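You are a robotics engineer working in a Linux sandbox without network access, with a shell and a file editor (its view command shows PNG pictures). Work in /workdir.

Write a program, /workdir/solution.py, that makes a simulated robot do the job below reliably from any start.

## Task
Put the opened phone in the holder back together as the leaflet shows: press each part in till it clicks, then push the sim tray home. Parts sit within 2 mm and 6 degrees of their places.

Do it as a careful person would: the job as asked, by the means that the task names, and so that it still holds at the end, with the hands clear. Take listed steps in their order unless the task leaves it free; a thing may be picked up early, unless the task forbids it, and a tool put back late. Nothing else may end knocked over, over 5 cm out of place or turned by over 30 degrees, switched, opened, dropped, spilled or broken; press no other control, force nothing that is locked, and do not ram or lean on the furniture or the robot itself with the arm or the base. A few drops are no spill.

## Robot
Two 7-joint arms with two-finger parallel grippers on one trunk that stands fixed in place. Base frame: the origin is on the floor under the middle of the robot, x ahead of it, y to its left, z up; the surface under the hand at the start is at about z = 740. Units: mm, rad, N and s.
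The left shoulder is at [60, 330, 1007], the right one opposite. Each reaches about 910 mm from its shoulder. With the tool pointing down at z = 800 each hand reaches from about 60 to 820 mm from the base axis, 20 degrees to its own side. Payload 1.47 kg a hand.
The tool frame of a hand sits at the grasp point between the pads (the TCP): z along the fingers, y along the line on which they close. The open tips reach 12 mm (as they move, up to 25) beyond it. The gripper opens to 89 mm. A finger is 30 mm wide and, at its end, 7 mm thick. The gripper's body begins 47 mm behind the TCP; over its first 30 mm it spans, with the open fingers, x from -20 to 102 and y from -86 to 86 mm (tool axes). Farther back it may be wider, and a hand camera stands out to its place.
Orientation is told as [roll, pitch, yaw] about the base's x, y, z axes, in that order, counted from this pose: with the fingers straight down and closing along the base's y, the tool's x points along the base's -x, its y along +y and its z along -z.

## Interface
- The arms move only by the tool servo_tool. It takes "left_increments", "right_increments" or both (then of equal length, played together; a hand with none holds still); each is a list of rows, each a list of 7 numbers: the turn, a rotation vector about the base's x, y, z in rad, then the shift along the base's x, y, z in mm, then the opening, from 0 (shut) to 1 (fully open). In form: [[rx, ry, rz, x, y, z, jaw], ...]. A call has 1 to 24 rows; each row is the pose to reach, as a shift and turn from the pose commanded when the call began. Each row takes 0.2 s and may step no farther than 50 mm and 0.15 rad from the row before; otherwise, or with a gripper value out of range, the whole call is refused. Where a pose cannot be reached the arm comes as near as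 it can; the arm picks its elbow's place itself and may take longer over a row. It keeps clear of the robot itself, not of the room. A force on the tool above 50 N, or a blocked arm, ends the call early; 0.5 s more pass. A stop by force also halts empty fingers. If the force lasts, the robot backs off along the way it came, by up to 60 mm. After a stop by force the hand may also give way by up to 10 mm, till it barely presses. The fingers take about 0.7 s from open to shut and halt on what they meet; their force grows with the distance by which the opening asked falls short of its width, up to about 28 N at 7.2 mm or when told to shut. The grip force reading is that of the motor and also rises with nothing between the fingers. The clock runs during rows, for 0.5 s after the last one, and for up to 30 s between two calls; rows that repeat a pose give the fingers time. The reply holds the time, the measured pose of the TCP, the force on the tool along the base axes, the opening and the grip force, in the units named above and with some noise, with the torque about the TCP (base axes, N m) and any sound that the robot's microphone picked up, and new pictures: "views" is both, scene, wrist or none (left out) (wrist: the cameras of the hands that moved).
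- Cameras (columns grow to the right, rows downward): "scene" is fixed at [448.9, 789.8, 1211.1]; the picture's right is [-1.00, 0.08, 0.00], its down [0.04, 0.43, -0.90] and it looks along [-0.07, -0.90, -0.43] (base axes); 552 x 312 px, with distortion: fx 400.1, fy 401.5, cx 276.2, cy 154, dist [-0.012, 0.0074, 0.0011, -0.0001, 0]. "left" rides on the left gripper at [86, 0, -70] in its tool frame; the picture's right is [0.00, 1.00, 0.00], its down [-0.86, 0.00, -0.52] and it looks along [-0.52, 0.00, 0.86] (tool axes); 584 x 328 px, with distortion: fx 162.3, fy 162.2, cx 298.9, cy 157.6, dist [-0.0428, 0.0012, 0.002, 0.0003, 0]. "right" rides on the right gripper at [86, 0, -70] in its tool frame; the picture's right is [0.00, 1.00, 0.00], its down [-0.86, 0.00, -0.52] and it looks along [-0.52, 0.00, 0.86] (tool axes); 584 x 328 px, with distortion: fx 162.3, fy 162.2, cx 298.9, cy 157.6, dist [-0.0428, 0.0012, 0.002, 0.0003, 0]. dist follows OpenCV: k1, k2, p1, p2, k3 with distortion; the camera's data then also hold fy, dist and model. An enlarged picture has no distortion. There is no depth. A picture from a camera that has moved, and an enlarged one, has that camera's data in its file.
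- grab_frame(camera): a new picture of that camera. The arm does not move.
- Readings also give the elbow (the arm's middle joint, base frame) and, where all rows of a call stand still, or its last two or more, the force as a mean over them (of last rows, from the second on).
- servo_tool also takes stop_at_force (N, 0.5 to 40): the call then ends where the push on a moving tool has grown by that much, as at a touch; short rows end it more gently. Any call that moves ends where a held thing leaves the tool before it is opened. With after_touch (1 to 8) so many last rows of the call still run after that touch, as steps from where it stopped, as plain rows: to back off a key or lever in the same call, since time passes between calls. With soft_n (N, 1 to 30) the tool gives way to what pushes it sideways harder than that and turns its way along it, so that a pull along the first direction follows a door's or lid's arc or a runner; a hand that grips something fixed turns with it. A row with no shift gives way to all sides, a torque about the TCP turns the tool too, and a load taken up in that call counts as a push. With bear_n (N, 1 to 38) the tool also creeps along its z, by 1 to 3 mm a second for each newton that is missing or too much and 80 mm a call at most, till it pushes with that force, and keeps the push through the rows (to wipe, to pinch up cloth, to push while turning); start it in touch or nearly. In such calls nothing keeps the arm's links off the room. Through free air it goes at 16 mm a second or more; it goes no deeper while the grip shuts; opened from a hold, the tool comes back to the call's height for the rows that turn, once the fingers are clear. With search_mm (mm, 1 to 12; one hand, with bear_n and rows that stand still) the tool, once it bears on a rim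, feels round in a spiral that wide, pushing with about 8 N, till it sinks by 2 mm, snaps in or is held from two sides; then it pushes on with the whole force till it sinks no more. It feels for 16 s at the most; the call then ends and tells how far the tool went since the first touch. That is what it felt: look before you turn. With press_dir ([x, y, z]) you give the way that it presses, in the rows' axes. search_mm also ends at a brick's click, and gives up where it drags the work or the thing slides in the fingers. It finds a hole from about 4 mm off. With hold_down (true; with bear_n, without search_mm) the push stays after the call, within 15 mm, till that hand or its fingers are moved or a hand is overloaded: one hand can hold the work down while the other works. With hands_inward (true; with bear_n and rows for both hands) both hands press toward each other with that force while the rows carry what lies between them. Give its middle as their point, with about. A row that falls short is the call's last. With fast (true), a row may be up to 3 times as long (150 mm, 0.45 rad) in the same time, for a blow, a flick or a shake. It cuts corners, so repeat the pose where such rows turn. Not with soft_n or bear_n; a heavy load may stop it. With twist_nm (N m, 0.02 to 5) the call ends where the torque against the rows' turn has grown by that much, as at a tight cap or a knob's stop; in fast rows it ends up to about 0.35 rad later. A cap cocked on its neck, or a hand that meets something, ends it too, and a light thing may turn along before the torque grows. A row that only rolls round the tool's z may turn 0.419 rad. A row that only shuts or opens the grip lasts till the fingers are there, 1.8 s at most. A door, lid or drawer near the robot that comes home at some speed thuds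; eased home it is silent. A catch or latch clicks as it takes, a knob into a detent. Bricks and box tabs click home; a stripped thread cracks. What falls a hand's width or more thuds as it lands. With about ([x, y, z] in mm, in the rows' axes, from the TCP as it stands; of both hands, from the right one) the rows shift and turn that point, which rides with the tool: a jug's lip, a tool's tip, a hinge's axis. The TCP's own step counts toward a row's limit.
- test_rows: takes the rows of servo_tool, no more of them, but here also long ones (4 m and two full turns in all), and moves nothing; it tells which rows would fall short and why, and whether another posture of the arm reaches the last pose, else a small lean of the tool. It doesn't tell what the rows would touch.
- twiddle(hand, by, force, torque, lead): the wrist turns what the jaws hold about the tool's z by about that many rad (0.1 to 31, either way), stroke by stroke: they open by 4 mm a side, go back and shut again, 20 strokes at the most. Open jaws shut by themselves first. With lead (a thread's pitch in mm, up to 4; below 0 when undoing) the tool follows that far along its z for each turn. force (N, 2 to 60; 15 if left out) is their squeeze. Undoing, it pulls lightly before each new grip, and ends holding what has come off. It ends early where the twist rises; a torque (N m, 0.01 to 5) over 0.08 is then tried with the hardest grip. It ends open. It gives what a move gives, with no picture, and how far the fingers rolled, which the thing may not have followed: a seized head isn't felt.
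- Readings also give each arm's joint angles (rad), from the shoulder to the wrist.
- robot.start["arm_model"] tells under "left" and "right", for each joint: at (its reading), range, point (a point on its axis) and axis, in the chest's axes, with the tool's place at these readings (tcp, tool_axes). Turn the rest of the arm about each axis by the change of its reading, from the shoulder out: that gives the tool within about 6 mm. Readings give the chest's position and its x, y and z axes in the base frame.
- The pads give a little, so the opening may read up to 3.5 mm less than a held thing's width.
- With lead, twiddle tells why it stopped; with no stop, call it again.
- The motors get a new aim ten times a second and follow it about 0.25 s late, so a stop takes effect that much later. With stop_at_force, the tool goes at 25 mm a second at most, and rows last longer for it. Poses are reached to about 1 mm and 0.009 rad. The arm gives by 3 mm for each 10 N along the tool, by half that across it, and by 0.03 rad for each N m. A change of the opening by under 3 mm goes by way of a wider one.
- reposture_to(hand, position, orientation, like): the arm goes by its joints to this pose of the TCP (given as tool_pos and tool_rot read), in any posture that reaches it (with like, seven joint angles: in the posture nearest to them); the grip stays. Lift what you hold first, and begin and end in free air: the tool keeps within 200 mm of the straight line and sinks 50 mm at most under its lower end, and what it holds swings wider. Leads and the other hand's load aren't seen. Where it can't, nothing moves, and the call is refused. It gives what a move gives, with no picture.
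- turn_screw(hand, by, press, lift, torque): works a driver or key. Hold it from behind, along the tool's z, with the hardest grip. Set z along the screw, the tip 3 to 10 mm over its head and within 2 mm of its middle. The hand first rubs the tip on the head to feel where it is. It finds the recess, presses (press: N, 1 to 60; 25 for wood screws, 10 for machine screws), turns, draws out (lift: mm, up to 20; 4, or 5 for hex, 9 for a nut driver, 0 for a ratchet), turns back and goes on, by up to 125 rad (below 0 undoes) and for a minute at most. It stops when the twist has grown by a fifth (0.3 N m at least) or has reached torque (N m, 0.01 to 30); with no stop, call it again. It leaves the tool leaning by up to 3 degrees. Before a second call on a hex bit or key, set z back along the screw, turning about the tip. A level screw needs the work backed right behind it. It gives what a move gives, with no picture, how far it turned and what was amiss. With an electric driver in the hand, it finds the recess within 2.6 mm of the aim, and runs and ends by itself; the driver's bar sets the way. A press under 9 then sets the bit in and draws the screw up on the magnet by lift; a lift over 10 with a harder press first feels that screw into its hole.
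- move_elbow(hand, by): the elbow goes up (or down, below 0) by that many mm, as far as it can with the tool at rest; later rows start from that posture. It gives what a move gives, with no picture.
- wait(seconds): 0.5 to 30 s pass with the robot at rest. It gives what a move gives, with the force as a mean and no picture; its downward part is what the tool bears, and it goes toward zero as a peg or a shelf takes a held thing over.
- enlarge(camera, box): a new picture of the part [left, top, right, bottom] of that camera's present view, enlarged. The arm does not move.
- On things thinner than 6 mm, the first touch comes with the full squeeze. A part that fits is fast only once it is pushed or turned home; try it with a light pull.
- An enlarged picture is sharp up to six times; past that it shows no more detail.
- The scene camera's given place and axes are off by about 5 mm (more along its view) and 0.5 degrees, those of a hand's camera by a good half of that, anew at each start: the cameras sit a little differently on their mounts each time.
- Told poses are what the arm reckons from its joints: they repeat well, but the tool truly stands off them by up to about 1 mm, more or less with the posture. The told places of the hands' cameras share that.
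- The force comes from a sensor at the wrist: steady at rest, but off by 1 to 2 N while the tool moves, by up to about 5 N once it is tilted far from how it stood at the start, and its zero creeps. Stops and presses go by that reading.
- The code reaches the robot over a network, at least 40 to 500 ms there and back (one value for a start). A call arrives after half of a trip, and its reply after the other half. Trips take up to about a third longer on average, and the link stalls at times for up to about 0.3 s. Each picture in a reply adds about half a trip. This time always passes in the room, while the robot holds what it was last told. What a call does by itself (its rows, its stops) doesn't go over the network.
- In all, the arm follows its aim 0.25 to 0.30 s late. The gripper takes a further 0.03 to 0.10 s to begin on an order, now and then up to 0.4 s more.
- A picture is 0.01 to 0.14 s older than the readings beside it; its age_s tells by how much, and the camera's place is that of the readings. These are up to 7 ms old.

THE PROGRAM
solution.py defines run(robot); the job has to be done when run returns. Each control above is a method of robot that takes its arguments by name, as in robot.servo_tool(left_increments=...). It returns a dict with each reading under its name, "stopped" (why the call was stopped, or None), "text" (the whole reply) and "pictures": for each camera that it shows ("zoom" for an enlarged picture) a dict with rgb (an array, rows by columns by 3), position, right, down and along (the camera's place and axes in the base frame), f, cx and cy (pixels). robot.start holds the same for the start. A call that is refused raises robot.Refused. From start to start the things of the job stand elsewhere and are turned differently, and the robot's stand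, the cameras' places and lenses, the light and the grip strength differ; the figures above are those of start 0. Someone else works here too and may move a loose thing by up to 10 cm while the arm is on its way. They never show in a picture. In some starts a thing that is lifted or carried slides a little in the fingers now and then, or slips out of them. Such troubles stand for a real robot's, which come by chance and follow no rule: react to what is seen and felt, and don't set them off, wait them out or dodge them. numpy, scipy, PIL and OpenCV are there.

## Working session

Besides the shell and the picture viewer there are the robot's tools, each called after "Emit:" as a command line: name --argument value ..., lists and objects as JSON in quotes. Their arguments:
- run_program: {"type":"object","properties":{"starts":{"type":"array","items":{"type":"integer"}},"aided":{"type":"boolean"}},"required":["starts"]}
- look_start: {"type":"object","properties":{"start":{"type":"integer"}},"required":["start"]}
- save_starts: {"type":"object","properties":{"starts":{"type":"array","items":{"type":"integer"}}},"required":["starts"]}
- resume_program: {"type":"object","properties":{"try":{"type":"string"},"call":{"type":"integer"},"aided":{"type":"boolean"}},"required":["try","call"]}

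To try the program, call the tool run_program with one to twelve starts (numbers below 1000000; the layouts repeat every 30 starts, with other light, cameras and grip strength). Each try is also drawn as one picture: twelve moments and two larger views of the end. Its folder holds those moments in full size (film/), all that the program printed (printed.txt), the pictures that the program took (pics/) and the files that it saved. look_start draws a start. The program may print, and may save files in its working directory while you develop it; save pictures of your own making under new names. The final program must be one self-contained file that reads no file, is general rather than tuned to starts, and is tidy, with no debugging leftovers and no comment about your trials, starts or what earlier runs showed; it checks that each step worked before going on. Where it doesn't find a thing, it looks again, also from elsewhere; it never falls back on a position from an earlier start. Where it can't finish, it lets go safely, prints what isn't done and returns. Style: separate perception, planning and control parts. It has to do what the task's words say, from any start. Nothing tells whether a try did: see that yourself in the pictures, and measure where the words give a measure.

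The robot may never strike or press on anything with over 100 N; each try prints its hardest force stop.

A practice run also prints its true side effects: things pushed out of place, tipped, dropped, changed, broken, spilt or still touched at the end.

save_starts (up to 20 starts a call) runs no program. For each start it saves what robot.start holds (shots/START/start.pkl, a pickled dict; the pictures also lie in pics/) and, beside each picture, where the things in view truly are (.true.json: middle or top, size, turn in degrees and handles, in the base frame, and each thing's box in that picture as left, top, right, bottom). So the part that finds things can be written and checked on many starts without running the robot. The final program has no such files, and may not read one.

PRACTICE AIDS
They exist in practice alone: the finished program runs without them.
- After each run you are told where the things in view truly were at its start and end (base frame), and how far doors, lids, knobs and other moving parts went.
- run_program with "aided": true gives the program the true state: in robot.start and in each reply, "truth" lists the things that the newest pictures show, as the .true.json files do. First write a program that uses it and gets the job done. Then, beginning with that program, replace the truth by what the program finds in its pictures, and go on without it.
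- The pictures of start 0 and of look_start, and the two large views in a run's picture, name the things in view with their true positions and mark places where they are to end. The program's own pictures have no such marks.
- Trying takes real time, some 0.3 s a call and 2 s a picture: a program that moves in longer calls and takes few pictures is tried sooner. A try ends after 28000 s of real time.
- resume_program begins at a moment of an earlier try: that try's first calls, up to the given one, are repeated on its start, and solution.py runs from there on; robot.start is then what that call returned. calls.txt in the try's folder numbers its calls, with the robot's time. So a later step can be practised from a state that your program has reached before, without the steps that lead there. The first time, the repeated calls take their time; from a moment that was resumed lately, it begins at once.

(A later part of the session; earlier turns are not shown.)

```bash
cd /workdir; cat src/j*.py
```

```text
# ---------------------------------------------------------------------------------------------------------------------
# The job: handling the parts
# ---------------------------------------------------------------------------------------------------------------------

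SQUEEZE = {"vibration motor": 6, "battery": 3.5, "cover": 4}  # else 2.5; a firm grip keeps the round motor level
ATTEMPTS = 14
SLOT_SEARCH = sorted(product((0, 1.1, -1.1), (0, 0.4, -0.4, 0.8, -0.8, 1.3, -1.3)),  # along the phone, and up
                     key=lambda step: np.hypot(0.7 * step[0], step[1]))


class Handler(Finder):
    """Grips, carries, lays down, draws along and presses the part."""

    def reach_for(self, pose, grip):
        """Lower the open fingers round the part, after a last look at it. Gives its pose."""
        arm, part = self.arm, self.part
        up = np.cross(np.cross((pose * grip.hand).axes[:, 1], [0, 0, 1]), (pose * grip.hand).axes[:, 1])
        rise = 16 - min(part.hold[2] + 3, 0) + self.shape.radius * np.sin(pose.tilt)
        self.go((pose * grip.hand).shifted(rise * up), grip.width + 14)
        view = arm.look(at(*pose.origin), self.shape.radius + 5)
        match = locate(view, self.shape, pose, 4, 0.05 if part.symmetry else 0, (1, 1, 0.02, 1e-3, 1e-3, 0.05))
        note("before grip", part.name, match, view, pose)
        if match.score > 0.6 - 0.12 * (not grip.slack) and match.colour > 0.45:
            pose = match.pose
        elif not grip.slack:
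            raise Trouble("it is no longer where it was")
        hand = pose * grip.hand
        above = hand.shifted(up * (grip.slack and grip.slack + 2))
        if arm.move(above, pace=3.5, opening=grip.width + 7, stop_at_force=3):
            raise Trouble("the fingers met something on their way down")
        if grip.slack:
            arm.feel(hand.origin - arm.aim.origin)
            note("* pinch short by", (arm.pose.origin - hand.origin) @ up, "slack", grip.slack)
        else:
            arm.settle(hand, (0.6, 0.6, 0.5))
        return pose

    def lift(self, grip, held):
        arm = self.arm
        note("grip", arm.gap, arm.read("grip_force"), round(np.degrees(grip.hand.tilt)))
        self.held = held
        arm.move(*(arm.aim.raised(up) for up in (4, 8, 20)), pace=12, rest=0)
        if not arm.holds(grip.width):
            raise Trouble("it did not stay in the fingers")

    def see_gripped(self, guess, sag):
        """A picture of the part between the fingers, and its pose there."""
        view = self.arm.look(guess, self.shape.radius + 3)
        match = locate(view, self.shape, guess, 4, 0, (2, 2, sag, 0.1, 0.2, 0.05))
        note("gripped", self.part.name, match, view, guess)
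        if match.score < 0.5:
            raise Trouble("it is not to be seen between the fingers")
        return view, match.pose

    def shut_flat(self, pose, grip):
        """Shut the fingers on the part, again and again till it does not tip. Gives its picture and its pose."""
        for _ in range(6):
            self.arm.ease_fingers(grip.width - SQUEEZE.get(self.part.name, 2.5))
            view, seen = self.see_gripped(pose, 3)
            if abs(seen.axes[:, 2] @ self.arm.pose.axes[:, 1]) < 0.045:
                return view, seen
            self.arm.ease_fingers(grip.width + 4)
        raise Trouble("it tips over in the fingers")

    def pick(self, pose, grip):
        pose = self.reach_for(pose, grip)
        if self.part is MOTOR and not grip.slack:  # held tipped, it would be flung aside when let go
            self.shut_flat(pose, grip)
        else:
            self.arm.ease_fingers(grip.width - SQUEEZE.get(self.part.name, 2.5) - (1.2 if grip.slack else 0))
        held = self.arm.pose.inverse() * pose
        held.origin[1] = grip.hand.inverse().origin[1]
        self.lift(grip, held)

    def release(self):
        arm = self.arm
        self.held = None
        arm.ease_fingers(arm.gap + 5)
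        arm.move(arm.aim.raised(4), arm.aim.raised(30), pace=16)

    def approach(self, hand):
        """Carry the part to a hand pose in the phone's frame, and measure the phone from there or from aside."""
        for aside in (0, 30, 60, 90, 120):
            stand = hand.shifted([0, aside * self.reach.outward, aside / 4])
            marks = self.marks_in_sight(stand, stand * self.held, self.arm.gap)
            if marks and self.reach.allows(self.phone * stand):
                self.go(self.phone * stand)
                if self.refresh_phone(marks):
                    break
        if not self.arm.is_at(self.phone * hand, 6):
            self.go(self.phone * hand)

    def set_down(self, grip, place):
        """Line the held part up over a place, lower it till it or the fingers touch, and let it go."""
        arm = self.arm
        self.see_in_hand(grip)
        now = arm.pose * self.held
        over = at(*place.origin[:2], now.origin[2] - 3, place.yaw)
        hand = over * self.held.inverse()
        if now.tilt < 0.06 or not self.reach.allows(hand, hand.raised(-10)):
            hand = over * now.levelled().inverse() * arm.pose
        arm.move(hand, pace=4, stop_at_force=4)
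        aim = hand
        for _ in range(4):
            arm.feel([0, 0, place.origin[2] - (arm.pose * self.held).origin[2] - 3], 1.5)
            miss = (arm.pose.origin - hand.origin) * [1, 1, 0]
            note("down", bool(arm.reply["stopped"]), miss, (arm.pose * self.held).origin[2] - place.origin[2])
            if not arm.holds(grip.width):
                raise Trouble("it left the fingers")
            if np.linalg.norm(miss) < 0.4:
                break
            aim = aim.shifted(-0.3 * miss)
            arm.move(Frame([*aim.origin[:2], arm.pose.origin[2] + 3], hand.axes), pace=4)
        if grip.slack:
            arm.move(arm.aim.raised(0.7))
        self.release()

    def lay_down(self):
        """Put the held part down on the mat, as nearly right side up as the hand can turn it."""
        arm = self.arm
        hand, place = plan_laying(self.reach, self.relief(), self.mat, self.part, arm.pose, self.held, arm.gap)
        note("* lay down", place, np.degrees(place.tilt), np.degrees((hand * self.held).tilt), "hand", hand, np.degrees(hand.tilt))
        self.go(hand.raised(18))
        arm.move(hand.raised(7), pace=4, stop_at_force=4)
        arm.feel([0, 0, -12], 1.5)
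        note("* touched", arm.pose.origin - hand.origin, arm.gap)
        self.whereabouts = place
        self.release()

    def drag(self, spot, shift, swing=0.0, force=4.0):
        """Bear with a fingertip on a spot of a part that lies in the phone, and draw and turn the part with it."""
        arm = self.arm
        self.touch(spot, 4.5)
        pressed, pivot = arm.aim.raised(-GIVE * force), at(*spot)
        lag = (0.4 + 0.07 * force) * shift / max(np.linalg.norm(shift), 1)
        goal = pivot.shifted(shift + lag) * at(yaw=swing) * pivot.inverse() * pressed
        arm.move(pressed, goal, pace=1.5, stop_at_force=force + 6)
        note("* dragged", force, shift, np.degrees(swing), arm.read("wrist_force"), bool(arm.reply["stopped"]))
        arm.move(arm.aim.raised(2 + GIVE * force), arm.aim.raised(14 + GIVE * force), pace=12, rest=0)

    def shove(self, hand, shift):
        """Lower the shut fingers to just above the ground at that pose, and push what lies before them by the shift."""
        arm = self.arm
        self.go(hand.raised(20), 0)
        if arm.move(hand.raised(3), pace=4, stop_at_force=4):
            raise Trouble("the fingers met something on their way down")
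        start = arm.aim.raised(0.5) if arm.feel([0, 0, -4]) else hand.raised(0.7)
        stuck = arm.move(start, start.shifted(shift), pace=4, stop_at_force=8) and arm.is_at(start, 12)
        note("* shoved", shift, arm.pose.origin - start.origin, arm.read("wrist_force"))
        back = arm.aim.shifted(-5 * shift / np.linalg.norm(shift))
        arm.move(back, back.raised(12), pace=8, rest=0)
        if stuck:
            raise Trouble("it is stuck")

    def press(self, part, forces=(5, 9)):
        """Press on a part in the phone, harder each time, till it clicks."""
        arm, owed = self.arm, self.progress.owed
        crown = (self.phone * part.seat).place(part.crown)
        self.touch(crown + [0, 0, 1], 4, 3)
        note("press", 3, arm.pose.place(CORNER)[2] - crown[2], self.progress.owed)
        for force in forces:
            if self.progress.owed < max(owed, 1):
                break
            arm.feel([0, 0, -3 - 0.7 * force], force)
            note("press", force, arm.pose.place(CORNER)[2] - crown[2], self.progress.owed)
        arm.move(arm.aim.raised(12), pace=6, rest=0)

    def let_go(self):
        """After a mishap, empty the hand where that does no harm."""
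        arm = self.arm
        if self.held and arm.grips:
            with suppress(Trouble):
                self.lay_down()
        if self.held and arm.grips:
            arm.feel([0, 0, self.table - arm.pose.origin[2]], 2, 4)
        if self.held:
            self.whereabouts, self.held = arm.pose.levelled(), None
        arm.move(arm.aim.raised(2), opening=arm.gap + 5, rest=3)


class Fitter(Handler):
    """Brings one part after another home, whatever happens to it on the way."""

    def fit(self, part):
        self.part, self.whereabouts, failures, losses = part, None, 0, 0
        self.progress.owed, self.progress.pops = int(part is not TRAY), 0
        for _ in range(ATTEMPTS):
            try:
                if self.advance(self.find(failures), failures):
                    self.progress.fitted.append(part)
                    return
                failures = 0
            except Trouble as trouble:
                note("RETRY", trouble)
                reason, failures, losses = trouble, failures + 1, losses + isinstance(trouble, Lost)
                if losses == 2 or isinstance(trouble, Jammed):
                    raise
                self.let_go()
        raise Trouble(reason if failures else "it does not come to lie as it should")

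    def find(self, failures):
        """The part's pose. A quick look serves where it lies on its pedestal or in its place; else it is hunted for."""
        part, last, pose = self.part, self.whereabouts, None
        if last is None or failures % 3 != 2 and lies_at(part, last, self.mat * part.rest, 3, 0.08):
            pose = self.find_on_mat()
            if pose:
                self.overviews[PARTS.index(part)] = self.overlook()
                note("overview", part.name, self.overviews[PARTS.index(part)])
        elif failures % 3 != 2 and part is not TRAY and np.hypot(*(last.origin - self.seat.origin)[:2]) < 1:
            pose = self.find_in_phone(last.yaw)
        elif not failures and abs(last.tilt - QUARTER) < 0.1:
            pose = self.confirm(self.shape, last)
        self.whereabouts = pose or self.hunt((last or self.mat * part.rest).origin)
        return self.whereabouts

    def advance(self, pose, failures):
        """Take the next step with the part at that pose, another one after each failure. Tells whether it is home."""
        part = self.part
        if part is not TRAY and lies_at(part, pose, self.seat, NEAR, 0.6) and failures % 3 != 2:
            self.bed_in(pose, *((0.6, (5, 9, 15)) if failures else (1.5, (5, 9))))
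            return True
        rest = self.mat * part.rest
        if lies_at(part, pose, rest, 5, 0.08) and abs(pose.origin[2] - rest.origin[2]) < 3 and failures % 3 != 2:
            pose = rest * offset(part, pose, rest)
            if part is TRAY:
                return self.fit_tray(pose)
            plans = [(plan_grip(self.reach, part, pose, self.seat), self.seat)]
        else:
            plans = plan_pinches(self.reach, self.relief(), part, pose, rest if part is TRAY else self.seat)
        if not plans or failures % 5 == 4:
            shoves = plan_shoves(self.reach, self.relief(), part, pose)
            if shoves:
                self.shove(*shoves[failures % len(shoves)])
            elif np.all(abs(self.phone.read(pose.origin)) < (80, 38, 14)):
                inward = (self.phone.origin - pose.origin) * [1, 1, 0]
                self.drag(pose.place(box_points(self.shape, 0)).max(0), 12 * inward / np.linalg.norm(inward))
            else:
                raise Trouble("the fingers cannot get at it")
            return False
        grip, place = plans[max(failures - 1, 0) % len(plans)]
        if grip.slack:
            note("* pinch", len(plans), np.degrees((pose * grip.hand).tilt), pose * grip.hand, "to", place)
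        self.pick(pose, grip)
        self.deliver(grip, place)
        return False

    def deliver(self, grip, place):
        """Take the held part to its place in the phone, or the sim tray to its pedestal, or lay it down."""
        if place is None:
            self.lay_down()
        elif self.part is TRAY:
            self.go((place * grip.hand).raised(14))
            self.set_down(grip, place)
            self.whereabouts = None
        else:
            seat = self.phone.inverse() * place
            self.approach((seat * grip.hand).raised(14))
            self.set_down(grip, self.phone * seat * at(*MISS.pop(self.part.name, ())))
            self.whereabouts = self.phone * seat

    def draw_in(self, pose, tolerance):
        """Draw a part that lies near its place into it. One that has clicked in askew takes a harder finger."""
        part = self.part
        for force in (4, 4, 7, 7, None):
            local, fast = offset(part, pose, self.seat).levelled(), self.progress.owed <= 0
            self.whereabouts = at(*self.seat.origin, pose.yaw - local.yaw)
            if lined_up(part, local, tolerance) or sits(part, local) and (fast or not force):
                return
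            if force:
                spot, shift = plan_drag(part, local)
                self.drag(self.seat.place(spot), self.seat.axes @ shift, -local.yaw, force * (3 if fast else 1))
                pose = self.find_in_phone(self.whereabouts.yaw)
                if pose is None:
                    raise Trouble("it has gone astray")
        raise Trouble("it does not slide into its place")

    def bed_in(self, pose, tolerance, forces):
        """Draw the part into its place and press it till it clicks."""
        part = self.part
        self.draw_in(pose, tolerance)
        self.press(part, forces)
        self.refasten()
        if self.progress.owed > 0:
            raise Trouble("it does not click")
        if part in UNGUIDED:
            pose = self.find_in_phone(self.whereabouts.yaw)
            if pose is None or not sits(part, offset(part, pose, self.seat)):
                raise Trouble("it sits askew")

    def refasten(self):
        """Press again what has been heard to spring out, beginning with the parts nearest to the one in work."""
        def distance(part):
            apart = abs(part.seat.read(self.part.seat.origin)[:2]) - SHAPES[part.name].half
            return np.linalg.norm(np.maximum(apart, 0))

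        for part in sorted(reversed(self.progress.fitted), key=distance):
            if 0 < self.progress.owed <= self.progress.pops:
                self.press(part)

    # --- the sim tray

    def grip_tray(self, pose, grip):
        """Grip the tray flat and lift it. Gives how far off the camera is when it judges its distance by its size."""
        pose = self.reach_for(pose, grip)
        view, seen = self.shut_flat(pose, grip)
        flat = view.slide(seen, pose.origin[2])
        bias = (flat.origin - seen.origin) @ self.arm.pose.axes
        self.lift(grip, self.arm.pose.inverse() * flat)
        return bias

    def feel_cover(self, grip):
        """The height of the phone's floor, by a touch on the cover with the tips that reach below the held tray."""
        arm = self.arm
        tips = [[x, 0, -tip_depth(grip.width)] for x in (-FINGER, FINGER)]
        hand = self.phone * at(TRAY.seat.origin[0]) * grip.hand
        hand = hand.raised(self.phone.origin[2] + COVER_TOP - hand.place(tips)[:, 2].min())
        self.go(hand.raised(9))
        arm.move(hand.raised(4), pace=4, stop_at_force=4)
        if not arm.feel([0, 0, -8]):
            raise Trouble("the fingers did not feel the cover")
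        return arm.pose.place(tips)[:, 2].min() - COVER_TOP

    def slide_in(self, grip, bias):
        """Feed the held tray into its slot till the fingers are nearly at the phone. Gives its pose there."""
        def feed(distance, force):
            arm.feel(distance * inward, force)
            note("slot", mouth.read((arm.pose * self.held).origin), arm.read("wrist_force"))
            return mouth.read((arm.pose * self.held).origin)[1]

        arm = self.arm
        floor = self.feel_cover(grip)
        self.approach(MOUTH * at(0, -8) * self.held.inverse())
        note("floor felt - seen", floor - self.phone.origin[2])
        self.phone = at(*self.phone.origin[:2], floor, self.phone.yaw)
        seen = self.see_gripped(arm.pose * self.held.shifted(-bias), 1)[1]
        self.held = (arm.pose.inverse() * seen).shifted(bias)
        mouth, inward = self.phone * MOUTH, self.phone.axes[:, 1]
        for aside, height in SLOT_SEARCH:
            hand = mouth * at(aside, -4, height) * self.held.inverse()
            arm.move(hand, pace=4)
            arm.settle(hand, (0.35, 1, 0.2), hop=-3 * inward)
            depth = feed(11, 1.5)
            for _ in range(2):
                if 1.2 < depth < 5:  # caught on the edge of the floor inside
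                    arm.move(arm.aim.shifted(-0.7 * inward).raised(0.35))
                    depth = feed(5, 3)
            if depth > 5 and feed(13.5 - depth, 3) > 10:
                return arm.pose * self.held
            arm.move(arm.aim.shifted(-(mouth.read((arm.pose * self.held).origin)[1] + 4) * inward), pace=3)
            if not arm.holds(grip.width):
                raise Trouble("it left the fingers")
        raise Trouble("it does not enter its slot")

    def push_tray(self, height, lean, force):
        """Push on the end of the tray, lightly: a hard push at the phone's side would spring the cover."""
        arm, inward = self.arm, self.phone.axes[:, 1]
        hand = self.phone * at(TRAY.seat.origin[0], -SIDE - 22, height, -QUARTER, max(lean, 0.3)) * at(*-CORNER)
        self.go(hand, 0)
        arm.settle(hand, (2, 2, 0.3), hop=-3 * inward)
        arm.feel(25 * inward, force, 1.2)
        note("pushed", -SIDE - self.phone.read(arm.pose.place(CORNER))[1], self.phone.read(arm.pose.place(CORNER))[2] - height)
        arm.move(arm.aim.shifted(-20 * inward), pace=8)

    def see_overhang(self):
        slot = self.phone * at(TRAY.seat.origin[0], -SIDE - 8)
        self.face(slot.origin, 55)
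        view = self.arm.look(slot, 24)
        note("* overhang", "-", view, tray_overhang(view, self.phone), dict(phone=(self.phone.origin, self.phone.axes)))
        return tray_overhang(view, self.phone)

    def fit_tray(self, pose):
        arm = self.arm
        grip = plan_grip(self.reach, TRAY, pose, self.phone * MOUTH * at(0, 15))
        tray = self.slide_in(grip, self.grip_tray(pose, grip))
        height, self.held, self.whereabouts = self.phone.read(tray.origin)[2] - 0.3, None, tray
        arm.ease_fingers(grip.width + 8)
        arm.move(*(arm.aim.shifted(-back * self.phone.axes[:, 1]) for back in (6, 20)), pace=8)
        if self.see_overhang() < 6:
            raise Trouble("it did not stay in its slot")
        for force, lower in ((3, 0), (3, 0.7), (4, 0), (6, 0.7), (9, 0)):
            self.refasten()
            self.push_tray(height - lower, grip.hand.tilt, force)
            if self.see_overhang() < 0.8 and self.progress.owed <= 0:
                return True
        raise Jammed("it does not go home")
```

```bash
cd /workdir; cat src/a*.py src/b*.py src/c*.py src/d*.py src/e*.py
```

```text
"""Refit the opened phone: find each part, set it in its place, press it till it clicks, push the sim tray home.

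Units are mm, rad and N. The phone, the mats and the parts each have a frame of their own: u points to the phone's top
end, v to its left and z up, from the phone's floor or from the thing's underside. A hand's frame sits at its TCP, with
z up when the fingers point down, y along their closing line, and the camera on the -x side.
"""
import copy
from collections import namedtuple
from contextlib import suppress
from itertools import islice, product

import cv2
import numpy as np
from scipy.optimize import least_squares
from scipy.spatial.transform import Rotation


# ---------------------------------------------------------------------------------------------------------------------
# Geometry
# ---------------------------------------------------------------------------------------------------------------------

QUARTER = np.pi / 2


def wrap(angle, period=2 * np.pi):
    return (angle + period / 2) % period - period / 2


def turn(yaw):
    c, s = np.cos(yaw), np.sin(yaw)
    return np.array([[c, -s, 0], [s, c, 0], [0, 0, 1]])


class Frame:
    """A rigid pose. `a * b` is the pose b, given in the frame a."""

    def __init__(self, origin, axes):
        self.origin, self.axes = np.array(origin, float), np.array(axes, float)

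    def __mul__(self, inner):
        return Frame(self.place(inner.origin), self.axes @ inner.axes)

    def inverse(self):
        return Frame(-self.origin @ self.axes, self.axes.T)

    def place(self, points):
        """Points of this frame in the outer frame."""
        return np.asarray(points, float) @ self.axes.T + self.origin

    def read(self, points):
        """Points of the outer frame in this frame."""
        return (np.asarray(points, float) - self.origin) @ self.axes

    def shifted(self, shift):
        return Frame(self.origin + shift, self.axes)

    def raised(self, height):
        return self.shifted([0, 0, height])

    def nudged(self, step):
        """Shifted by step[:3] and turned by the rotation vector step[3:], both in its own axes."""
        return self * Frame(step[:3], cv2.Rodrigues(np.array(step[3:], float))[0])

    def step_to(self, other):
        """The step by which `nudged` leads to the other pose."""
        return np.append(self.read(other.origin), Rotation.from_matrix(self.axes.T @ other.axes).as_rotvec())

    def levelled(self):
        return at(*self.origin, self.yaw)

    @property
    def yaw(self):
        return np.arctan2(self.axes[1, 0] - self.axes[0, 1], self.axes[0, 0] + self.axes[1, 1])

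    @property
    def tilt(self):
        return np.arccos(np.clip(self.axes[2, 2], -1, 1))


def at(x=0.0, y=0.0, z=0.0, yaw=0.0, pitch=0.0, roll=0.0):
    return Frame([x, y, z], Rotation.from_euler("xyz", [roll, pitch, yaw]).as_matrix())


# ---------------------------------------------------------------------------------------------------------------------
# The phone, the mats and the parts
# ---------------------------------------------------------------------------------------------------------------------

Slab = namedtuple("Slab", "u v length width corner bottom top colour")

SILVER, BLACK, WHITE, COPPER = (185, 176, 170), (50, 50, 53), (240, 235, 238), (200, 128, 98)
TEAL, SLATE, BLUE, GREY = (75, 160, 162), (70, 70, 72), (70, 140, 205), (150, 148, 152)

LOOKS = {
    "main board": [
        (0, 0, 33, 46, 1, 0, 1, (52, 100, 68)), (3.6, 11.5, 21.5, 19.1, 0, 1.1, 2.05, SILVER),
        (5.3, -11, 18.6, 20, 0, 1.1, 2.05, SILVER), (5, -9.5, 10.1, 11.1, 0, 2.15, 2.15, COPPER),
        (-13.4, 14.4, 2.55, 9.3, 0, 1.35, 1.35, SILVER), (-13.4, -12.05, 2.2, 7.35, 0, 1.35, 1.35, SILVER)],
    "large camera": [
        (0, 0, 14.9, 14.9, 0.3, 0, 3.9, SILVER), (0, 0, 12, 12, 6, 4.2, 4.9, BLACK),
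        (0, 0, 4.2, 4.2, 2.1, 5.15, 5.15, SILVER), (0, 0, 3, 3, 1.5, 5.15, 5.15, BLACK)],
    "small camera": [
        (0, 0, 11.9, 11.9, 0.3, 0, 3.6, (195, 150, 75)), (0, 0, 9.6, 9.6, 4.8, 3.85, 4.5, BLACK),
        (0, 0, 3.4, 3.4, 1.7, 4.75, 4.75, SILVER), (0, 0, 2.4, 2.4, 1.2, 4.75, 4.75, BLACK)],
    "earpiece": [(0, 0, 7, 16, 0.3, 0, 3.15, BLACK), (0, 0, 3.8, 12.2, 1.9, 3.5, 3.5, COPPER)],
    "vibration motor": [(0, 0, 10, 10, 5, 0, 3, (150, 140, 140)), (0, 0, 8.1, 8.1, 4.05, 3.6, 3.6, (210, 62, 60))],
    "charging board": [
        (0, 0, 18, 30, 1, 0, 1.1, (62, 82, 128)), (-3, 8, 8.1, 10.1, 0, 1.3, 3.1, SILVER),
        (-5.3, -4.55, 7.3, 8.7, 0.8, 1.7, 3.75, SILVER), (5.5, 0, 3.7, 9.9, 0, 1.2, 3.3, BLACK),
        (5.5, 0, 2.55, 8.4, 0, 3.4, 3.4, SILVER)],
    "loudspeaker": [
        (0, 0, 18, 20, 0.8, 0, 3.95, (62, 63, 68)), (2.4, 0, 9.2, 14.1, 1.5, 4.5, 4.5, SILVER),
        (-6.5, 0, 3.15, 14.15, 0, 4.5, 4.5, WHITE)],
    "battery": [
        (0, 0, 77.6, 57.8, 0.5, 0, 3.5, (185, 180, 180)), (36.4, 0, 4.8, 57.6, 0, 4.2, 4.2, (215, 168, 45)),
        (36, -22.1, 6, 6, 0, 4.3, 4.3, BLACK)],
    "ribbon": [
        (0, 0, 98.1, 12.1, 0, 0.1, 0.3, (195, 120, 60)), (46.7, 0, 4, 10.1, 0, 0.35, 0.35, SILVER),
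        (-46.7, 0, 4, 10.1, 0, 0.35, 0.35, SILVER)],
    "shield": [
        (4, 0, 24, 44, 2, 0.6, 0.9, (66, 66, 70)), (-10.5, 13, 11, 18, 1, 0.6, 0.9, (66, 66, 70)),
        *[(u, v, 2.9, 2.9, 1.45, 1, 1, SILVER) for u in (13, -5) for v in (19.05, -19.6)]],
    "cover": [(0, 0, 158, 75, 9, 0, 3, (55, 160, 165)), (56.7, 25.5, 37.3, 18, 7, 4, 4.8, BLACK)],
    "sim tray": [
        (0, 0, 15, 27.4, 1, 0, 1.35, (85, 158, 158)), (0, 5, 8.9, 12.3, 0.5, 1.35, 1.35, WHITE),
        (0, 5, 7.1, 9, 1.2, 1.35, 1.35, (202, 157, 78))],
    "battery bed": [
        (-13, 0, 66, 48, 0, 0, 0, SLATE), *[(-13, v, 54.1, 8.1, 0, 0.05, 0.05, (190, 205, 230)) for v in (17, -17)]],
    "left mat": [(0, 0, 200, 210, 8, 0, 4, BLUE)],
    "right mat": [(0, 0, 240, 230, 8, 0, 4, BLUE)],
}
LOOKS["phone"] = [(0, 0, 158, 75, 9, 0, 4.5, TEAL), (0, 0, 152, 70, 6, 4.5, 0, GREY), *LOOKS["battery bed"],
                  (47.5, -10.1, 35, 48, 0, 0, 2, SLATE), (47.5, -22, 16.3, 24, 0, 2.05, 2.05, SILVER)]

TABLE = 740.0       # about where the table's top is; the heights that matter are felt
PHONE_FLOOR = 30.2  # above the table
PHONE_BACK = -2.2   # the phone's underside, the walls of its pockets and its rim, above its floor
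WALL = 1.8
RIM = 5.1
COVER_TOP = 6.8

# What the hands have to keep clear of, in the frame of the phone or of a mat.
HOLDER = [Slab(u, 0, length, width, corner, 0, top, None) for u, length, width, corner, top in (
    (0, 24, 164, 0, -22), (0, 198, 122, 0, -20), (-75, 18, 86, 0, 4), (75, 18, 86, 0, 4), (0, 158, 75, 9, RIM),
    (0, 152, 70, 6, WALL), (-12.5, 77, 57, 0, 0))]
PEDESTAL = 0.8   # its size, as a share of its part's
LEAFLET = 190.0  # how far beyond the phone's middle the wrist may go

# side:     the hand that works the part, and so the mat that it lies on
# rest:     its pedestal, in the mat's frame
# seat:     its place, in the phone's frame
# symmetry: how many turns of it look alike
# grips:    the hand's yaw in its frame, the best first
# hold:     where the middle of the fingers' lower edge is when they grip it
# crown:    the point of its top that is felt and pressed
Part = namedtuple("Part", "name side rest seat symmetry grips hold crown")

PARTS = [  # in the leaflet's order
    Part("main board", "left", at(60, 55, 14.2), at(47.5, -10.1, 2.05), 1, (1, 0), (0, 0, -3), (1, 0, 2.1)),
    Part("large camera", "left", at(60, -15, 14.2), at(66, 25.5), 4, (0, 1), (0, 0, -1.2), (0, 0, 5.1)),
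    Part("small camera", "left", at(60, -70, 14.2), at(46.5, 25.5), 4, (0, 1), (0, 0, -1.5), (0, 0, 4.75)),
    Part("earpiece", "left", at(0, -70, 14.2), at(71.5, -9), 2, (1, 0), (0, 0, -1.8), (-1.2, 0, 3.45)),
    Part("vibration motor", "left", at(-60, -70, 14.2), at(-65.5, 28), 0, (1, 0), (0, 0, -0.6), (0, -1.5, 3.6)),
    Part("charging board", "left", at(-60, 55, 14.2), at(-65.5, 4.5), 1, (1, 0), (0, 0, -3.5), (0, 0, 3.3)),
    Part("loudspeaker", "left", at(-60, -15, 14.2), at(-65.5, -23.2), 1, (1, 0), (0, 0, -1), (0, 0, 4.5)),
    Part("battery", "right", at(58, 68, 14.2), at(-12.5, 0), 1, (0,), (0, 0, -1.8), (0, 0, 4.2)),
    Part("ribbon", "left", at(0, 35, 14.1, QUARTER), at(-13.4, 4.3, 4.2), 2, (0,), (0, 0, -0.6), (0, 0, 0.3)),
    Part("shield", "right", at(-30, 68, 14.2), at(47.5, -10.1, 4.8), 1, (0,), (4, 0, -3.5), (3, 0, 1)),
    Part("cover", "right", at(0, -52, 17.2), at(0, 0, 3.1), 1, (0,), (0, 0, -3), (0, 0, 3.7)),
    Part("sim tray", "right", at(-88, 72, 14.2), at(47.55, -23.8, 0.05), 1, (-1,), (0, -18, -6), (0, 0, 1.35)),
]
MOTOR, (RIBBON, SHIELD, COVER, TRAY) = PARTS[4], PARTS[-4:]
SIDE = 37.5                         # half the phone's width
MOUTH = TRAY.seat * at(0, -27.4)    # the tray with its nose at the slot

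# Parts with no pocket to guide them, and how far from the crown a finger can rest on them without clicking them in.
UNGUIDED = {RIBBON: (36, 0, 0), SHIELD: (0, 18, 0), COVER: (65, 0, 0)}


# ---------------------------------------------------------------------------------------------------------------------
# Perception: pictures, shapes and how to match them
# ---------------------------------------------------------------------------------------------------------------------

class View:
    """A picture and its camera, whose x is the picture's right, y its down and z the way it looks.

    `mount` is the step from the told camera to the true one, `white` the colour that a grey thing has in the picture.
    """

    def __init__(self, picture, mount=np.zeros(6), white=np.ones(3)):
        left, _, right = np.linalg.svd(np.stack([picture[k] for k in ("right", "down", "along")], 1))
        self.told = Frame(picture["position"], left @ right)
        self.camera = self.told.nudged(mount)
        self.focal = np.array([picture["f"], picture.get("fy", picture["f"])], float)
        self.centre = np.array([picture["cx"], picture["cy"]], float)
        self.dist = picture.get("dist")
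        self.image = (picture["rgb"] / white).astype(np.float32)
        self.smooth = cv2.GaussianBlur(self.image, (0, 0), 0.8)
        self.size = np.array(self.image.shape[1::-1])

    def project(self, points, camera=None):
        local = (camera or self.camera).read(points)
        depth = np.maximum(local[..., 2], 1e-3)
        x, y = local[..., 0] / depth, local[..., 1] / depth
        if self.dist is not None:
            k1, k2, p1, p2, k3 = self.dist
            r2 = np.minimum(x * x + y * y, 6.0)
            radial = 1 + r2 * (k1 + r2 * (k2 + r2 * k3))
            x, y = (x * radial + 2 * p1 * x * y + p2 * (r2 + 2 * x * x),
                    y * radial + 2 * p2 * x * y + p1 * (r2 + 2 * y * y))
        return np.stack([x, y], -1) * self.focal + self.centre

    def inside(self, pixels, margin=0):
        return np.all((pixels >= margin) & (pixels <= self.size - 1 - margin), axis=-1)

    def sample(self, pixels, image=None):
        """The colours at a two-dimensional array of pixels."""
        pixels = np.clip(pixels, -10, self.size + 10).astype(np.float32)
        return cv2.remap(self.smooth if image is None else image, pixels[..., 0], pixels[..., 1], cv2.INTER_CUBIC,
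                         borderMode=cv2.BORDER_REPLICATE)

    def scale(self, point):
        """Pixels per mm at that point."""
        return self.focal[0] / max(self.camera.read(point)[2], 1.0)

    def plan(self, plane, count, cell):
        """The picture laid flat on a frame's xy plane, `count` cells to each side, and which of the cells it shows."""
        x, y = np.meshgrid(*[np.arange(-count, count + 1) * cell] * 2)
        pixels = self.project(plane.place(np.stack([x, y, 0 * x], -1)))
        image = cv2.GaussianBlur(self.image, (0, 0), max(0.35 * cell * self.scale(plane.origin), 0.3))
        return self.sample(pixels, image), self.inside(pixels)

    def covers(self, frame, half, points):
        """Which points are seen through a rectangle of that half size in a frame's xy plane."""
        lens, ends = frame.read(self.camera.origin), frame.read(points)
        return np.all(abs(lens[:2] + (ends - lens)[..., :2] * lens[2] / (lens[2] - ends[..., 2:])) < half, axis=-1)

    def slide(self, pose, z):
        """The pose moved along the line of sight to the height z."""
        ray = pose.origin - self.camera.origin
        return pose.shifted(ray * (z - pose.origin[2]) / ray[2])


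def tint(colours):
    """Colours without their brightness; dark ones count as nearly grey."""
    colours = np.asarray(colours, float)
    return (colours + 12) / (colours.sum(-1, keepdims=True) + 36)


def slab_at(slabs, points):
    """The uppermost slab at each point, or -1."""
    found = np.full(points.shape[:-1], -1)
    for i, s in enumerate(slabs):
        over = np.maximum(abs(points - [s.u, s.v]) - (np.array([s.length, s.width]) / 2 - s.corner), 0)
        found[np.hypot(over[..., 0], over[..., 1]) <= s.corner] = i
    return found


class Shape:
    """What a thing looks like: slabs with rounded corners, listed from the lowest up, and points along their edges."""

    def __init__(self, slabs):
        self.slabs = [Slab(*s) for s in slabs]
        self.body, self.plain = self.slabs[0], False
        colours = np.array([s.colour for s in self.slabs], float)
        tables = []
        for i, slab in enumerate(self.slabs):
            points, normals = self.rim(slab, np.clip((slab.length + slab.width) / 30, 0.5, 2.5))
            inner, outer = (slab_at(self.slabs, points + side * normals) for side in (-0.2, 0.2))
            contrast = (colours[outer] - colours[i]) * (outer >= 0)[:, None]
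            keep = (inner == i) & (outer < i) & ((outer < 0) | contrast.any(1))
            heights = np.tile([slab.bottom, slab.top], (len(points), 1))
            tables.append(np.column_stack([points, normals, heights, contrast])[keep])
        self.points, self.normals, self.heights, contrast = np.split(np.vstack(tables), [2, 4, 6], axis=1)
        self.contrast = contrast / np.maximum(np.linalg.norm(contrast, axis=1, keepdims=True), 1)
        self.radius, self.half = np.hypot(*self.points.T).max(), abs(self.points).max(0)
        spots = np.mgrid[-1:1:31j, -1:1:31j].reshape(2, -1).T * (self.half - 0.5)
        owner = slab_at(self.slabs, spots)
        self.spots = np.column_stack([spots, [self.slabs[i].top for i in owner]])[owner >= 0]
        self.tints = tint(colours[owner[owner >= 0]])

    @staticmethod
    def rim(slab, spacing):
        """Points along a slab's outline and the outward normals there; sharp corners are left out."""
        half = np.array([slab.length, slab.width]) / 2 - slab.corner
        points, normals = [], []
        for quarter in range(4):
            normal = np.round(turn(quarter * QUARTER)[:2, 0])
            along = np.array([-normal[1], normal[0]])
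            reach = abs(along) @ half
            count = int(round(2 * reach / spacing))
            for t in (np.arange(count) + 0.5) / max(count, 1) * 2 - 1:
                points.append(normal * (half + slab.corner) + along * t * max(reach - 0.2, 0))
                normals.append(normal)
            count = int(round(slab.corner * QUARTER / spacing)) if slab.corner > 0.9 else 0
            for angle in (quarter + (np.arange(count) + 0.5) / max(count, 1)) * QUARTER:
                normals.append(turn(angle)[:2, 0])
                points.append((normal + along) * half + slab.corner * normals[-1])
        return np.array(points) + [slab.u, slab.v], np.array(normals)

    @property
    def outline(self):
        return np.column_stack([self.points, self.heights[:, 1]])

    def only(self, test):
        """The shape cut down to the points that pass a test."""
        shape, keep = copy.copy(self), test(self.outline)
        shape.spots, shape.tints = self.spots[test(self.spots)], self.tints[test(self.spots)]
        shape.points, shape.normals = self.points[keep], self.normals[keep]
        shape.heights, shape.contrast = self.heights[keep], self.contrast[keep]
        return shape

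    def underside(self):
        """The shape seen from below, in its frame turned over about u. That face is plain, so its whole rim counts."""
        lowest = [s for s in self.slabs if s.bottom == self.body.bottom]
        back = Shape([s._replace(v=-s.v, bottom=-s.top, top=-s.bottom) for s in lowest])
        back.points, back.normals = np.tile(back.points, (2, 1)), np.tile(back.normals, (2, 1))
        back.contrast = np.tile(back.contrast, (2, 1))
        back.heights, back.plain = np.vstack([back.heights, back.heights[:, [1, 1]]]), True
        return back

    def edges(self, eye):
        """The edge points as seen from a point of the shape's frame: a slab's foot toward the eye, else its top."""
        facing = ((eye[:2] - self.points) * self.normals).sum(1) > 0
        return np.column_stack([self.points, np.where(facing, *self.heights.T)])

    def likeness(self, view, pose):
        """The share of the shape's top that has its colours in the picture; a plain back may also be dark grey."""
        pixels = view.project(pose.place(self.spots))
        colours, shown = view.sample(pixels[None])[0], view.inside(pixels)
        alike = np.linalg.norm(tint(colours) - self.tints, axis=1) < 0.1
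        dark = (np.linalg.norm(tint(colours) - tint(BLACK), axis=1) < 0.06) & (colours.mean(1) < 95)
        return (alike | dark & self.plain)[shown].sum() / max(shown.sum(), 1)


class Trace:
    """The edges of a picture that lie within `reach` pixels of where a shape at a pose has its own."""

    def __init__(self, view, shape, pose, reach):
        points = shape.edges(pose.read(view.camera.origin))
        normals = np.column_stack([shape.normals, np.zeros(len(points))])
        pixels = view.project(pose.place(points))
        along = view.project(pose.place(points + 0.1 * np.cross([0, 0, 1], normals))) - pixels
        along /= np.maximum(np.linalg.norm(along, axis=1, keepdims=True), 1e-9)
        across = np.stack([-along[:, 1], along[:, 0]], 1)
        across *= np.sign(((view.project(pose.place(points + 0.1 * normals)) - pixels) * across).sum(1, keepdims=True))
        steps = np.arange(-reach - 1, reach + 1.01, 0.5)
        lines = pixels[:, None] + steps[:, None] * across[:, None]
        profile = np.mean([view.sample(lines + side * along[:, None]) for side in (-1.2, 0, 1.2)], axis=0)
        change, steps = profile[:, 2:] - profile[:, :-2], steps[1:-1]
        strength = np.where(shape.contrast.any(1)[:, None], (change * shape.contrast[:, None]).sum(2),
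                            np.linalg.norm(change, axis=2))
        middle = strength[:, 1:-1]
        peak = (middle >= strength[:, :-2]) & (middle > strength[:, 2:]) & (middle > 3)
        merit = np.sqrt(abs(middle)) * peak * np.exp(-0.5 * (steps[1:-1] / reach) ** 2)
        rows, edge = np.arange(len(pixels)), merit.argmax(1) + 1
        before, top, after = (strength[rows, edge + k] for k in (-1, 0, 1))
        offset = steps[edge] + np.clip((before - after) / np.minimum(before - 2 * top + after, -1e-6), -2, 2) / 4
        shown = view.inside(pixels, 3)
        found = shown & peak.any(1)
        self.view, self.points, self.across = view, points[found], across[found]
        self.pixels = (pixels + offset[:, None] * across)[found]
        self.expected = max(shown.sum(), len(points) / 3)

    def errors(self, pose, camera=None):
        return ((self.view.project(pose.place(self.points), camera) - self.pixels) * self.across).sum(1)


Match = namedtuple("Match", "pose score colour")


def fit(views, shape, start, prior, freedom, reaches=(8, 5, 3, 3)):
    """Lay the shape's edges on those of the pictures, from the pose `start`.

    The pose is held to `prior` by the six spreads in `freedom`. The match tells the shares of edges and of colours
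    that agree, in the picture where they are least.
    """
    def errors(step):
        pose = prior.nudged(step)
        return np.concatenate([trace.errors(pose) for trace in traces])

    step, freedom = prior.step_to(start), np.array(freedom, float)
    for reach in reaches:
        traces = [Trace(view, shape, prior.nudged(step), reach) for view in views]
        for _ in range(3):
            now = errors(step)
            slopes = np.stack([errors(step + d) - now for d in np.eye(6) * 1e-4], 1) * 1e4
            weights = 150 / traces[0].expected / (1 + (now / (reach / 5)) ** 2)
            step -= np.linalg.solve(slopes.T * weights @ slopes + np.diag(freedom ** -2),
                                    slopes.T * weights @ now + step / freedom ** 2)
    pose = prior.nudged(step)
    return Match(pose, min((abs(trace.errors(pose)) < 1).sum() / trace.expected for trace in traces),
                 min(shape.likeness(view, pose) for view in views))


def best(matches):
    return max(matches, key=lambda match: match.score + match.colour / 2)


def convincing(match):
    """Whether the edges and the colours agree; a steep face mirrors the ground, so its colours count for less."""
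    return match.score > 0.6 and match.colour > (0.45 if abs(match.pose.axes[2, 2]) > 0.6 else 0.2)


def search(view, shape, guess, radius, swing, count):
    """The likeliest poses of the shape within `radius` and `swing` of the guess, by how the edges run."""
    cell = max(shape.radius / 32, radius / 300, 0.3, 0.7 / view.scale(guess.origin))
    half, span = int(shape.radius / cell + 5 / cell) + 2, int(radius / cell) + 1
    level = shape.heights.mean()
    image, shown = view.plan(guess * at(z=level), span + half, cell)
    image = np.sqrt(np.maximum(image, 0))
    dx, dy = (cv2.Sobel(image, cv2.CV_32F, *order) / 8 for order in ((1, 0), (0, 1)))
    xx, xy, yy = (dx * dx).sum(2), (dx * dy).sum(2), (dy * dy).sum(2)
    grain = np.stack([xx - yy, 2 * xy], -1) * (shown / (xx + yy + 0.1))[..., None].astype(np.float32)
    yaws = np.linspace(-swing, swing, 2 * int(np.ceil(swing * shape.radius / cell / 2.2)) + 1)
    scores = []
    for yaw in yaws:
        eye = (guess * at(yaw=yaw)).read(view.camera.origin)
        points = shape.edges(eye)
        points += (points - eye) * ((level - points[:, 2]) / (points[:, 2] - eye[2]))[:, None]
        column, row = np.clip(np.round((points @ turn(yaw).T)[:, :2] / cell).astype(int), -half, half).T + half
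        angle = 2 * (np.arctan2(shape.normals[:, 1], shape.normals[:, 0]) + yaw)
        pattern = np.zeros((2 * half + 1, 2 * half + 1, 2), np.float32)
        np.add.at(pattern, (row, column), np.stack([np.cos(angle), np.sin(angle)], 1))
        scores.append(cv2.matchTemplate(grain, cv2.GaussianBlur(pattern, (0, 0), 0.7), cv2.TM_CCORR))
    scores, poses = np.array(scores), []
    for _ in range(count):
        index, row, column = np.unravel_index(scores.argmax(), scores.shape)
        poses.append(guess * at((column - span) * cell, (row - span) * cell, 0, yaws[index]))
        scores[abs(wrap(yaws - yaws[index])) < 0.5, max(row - 4, 0):row + 5, max(column - 4, 0):column + 5] = -np.inf
    return poses
```

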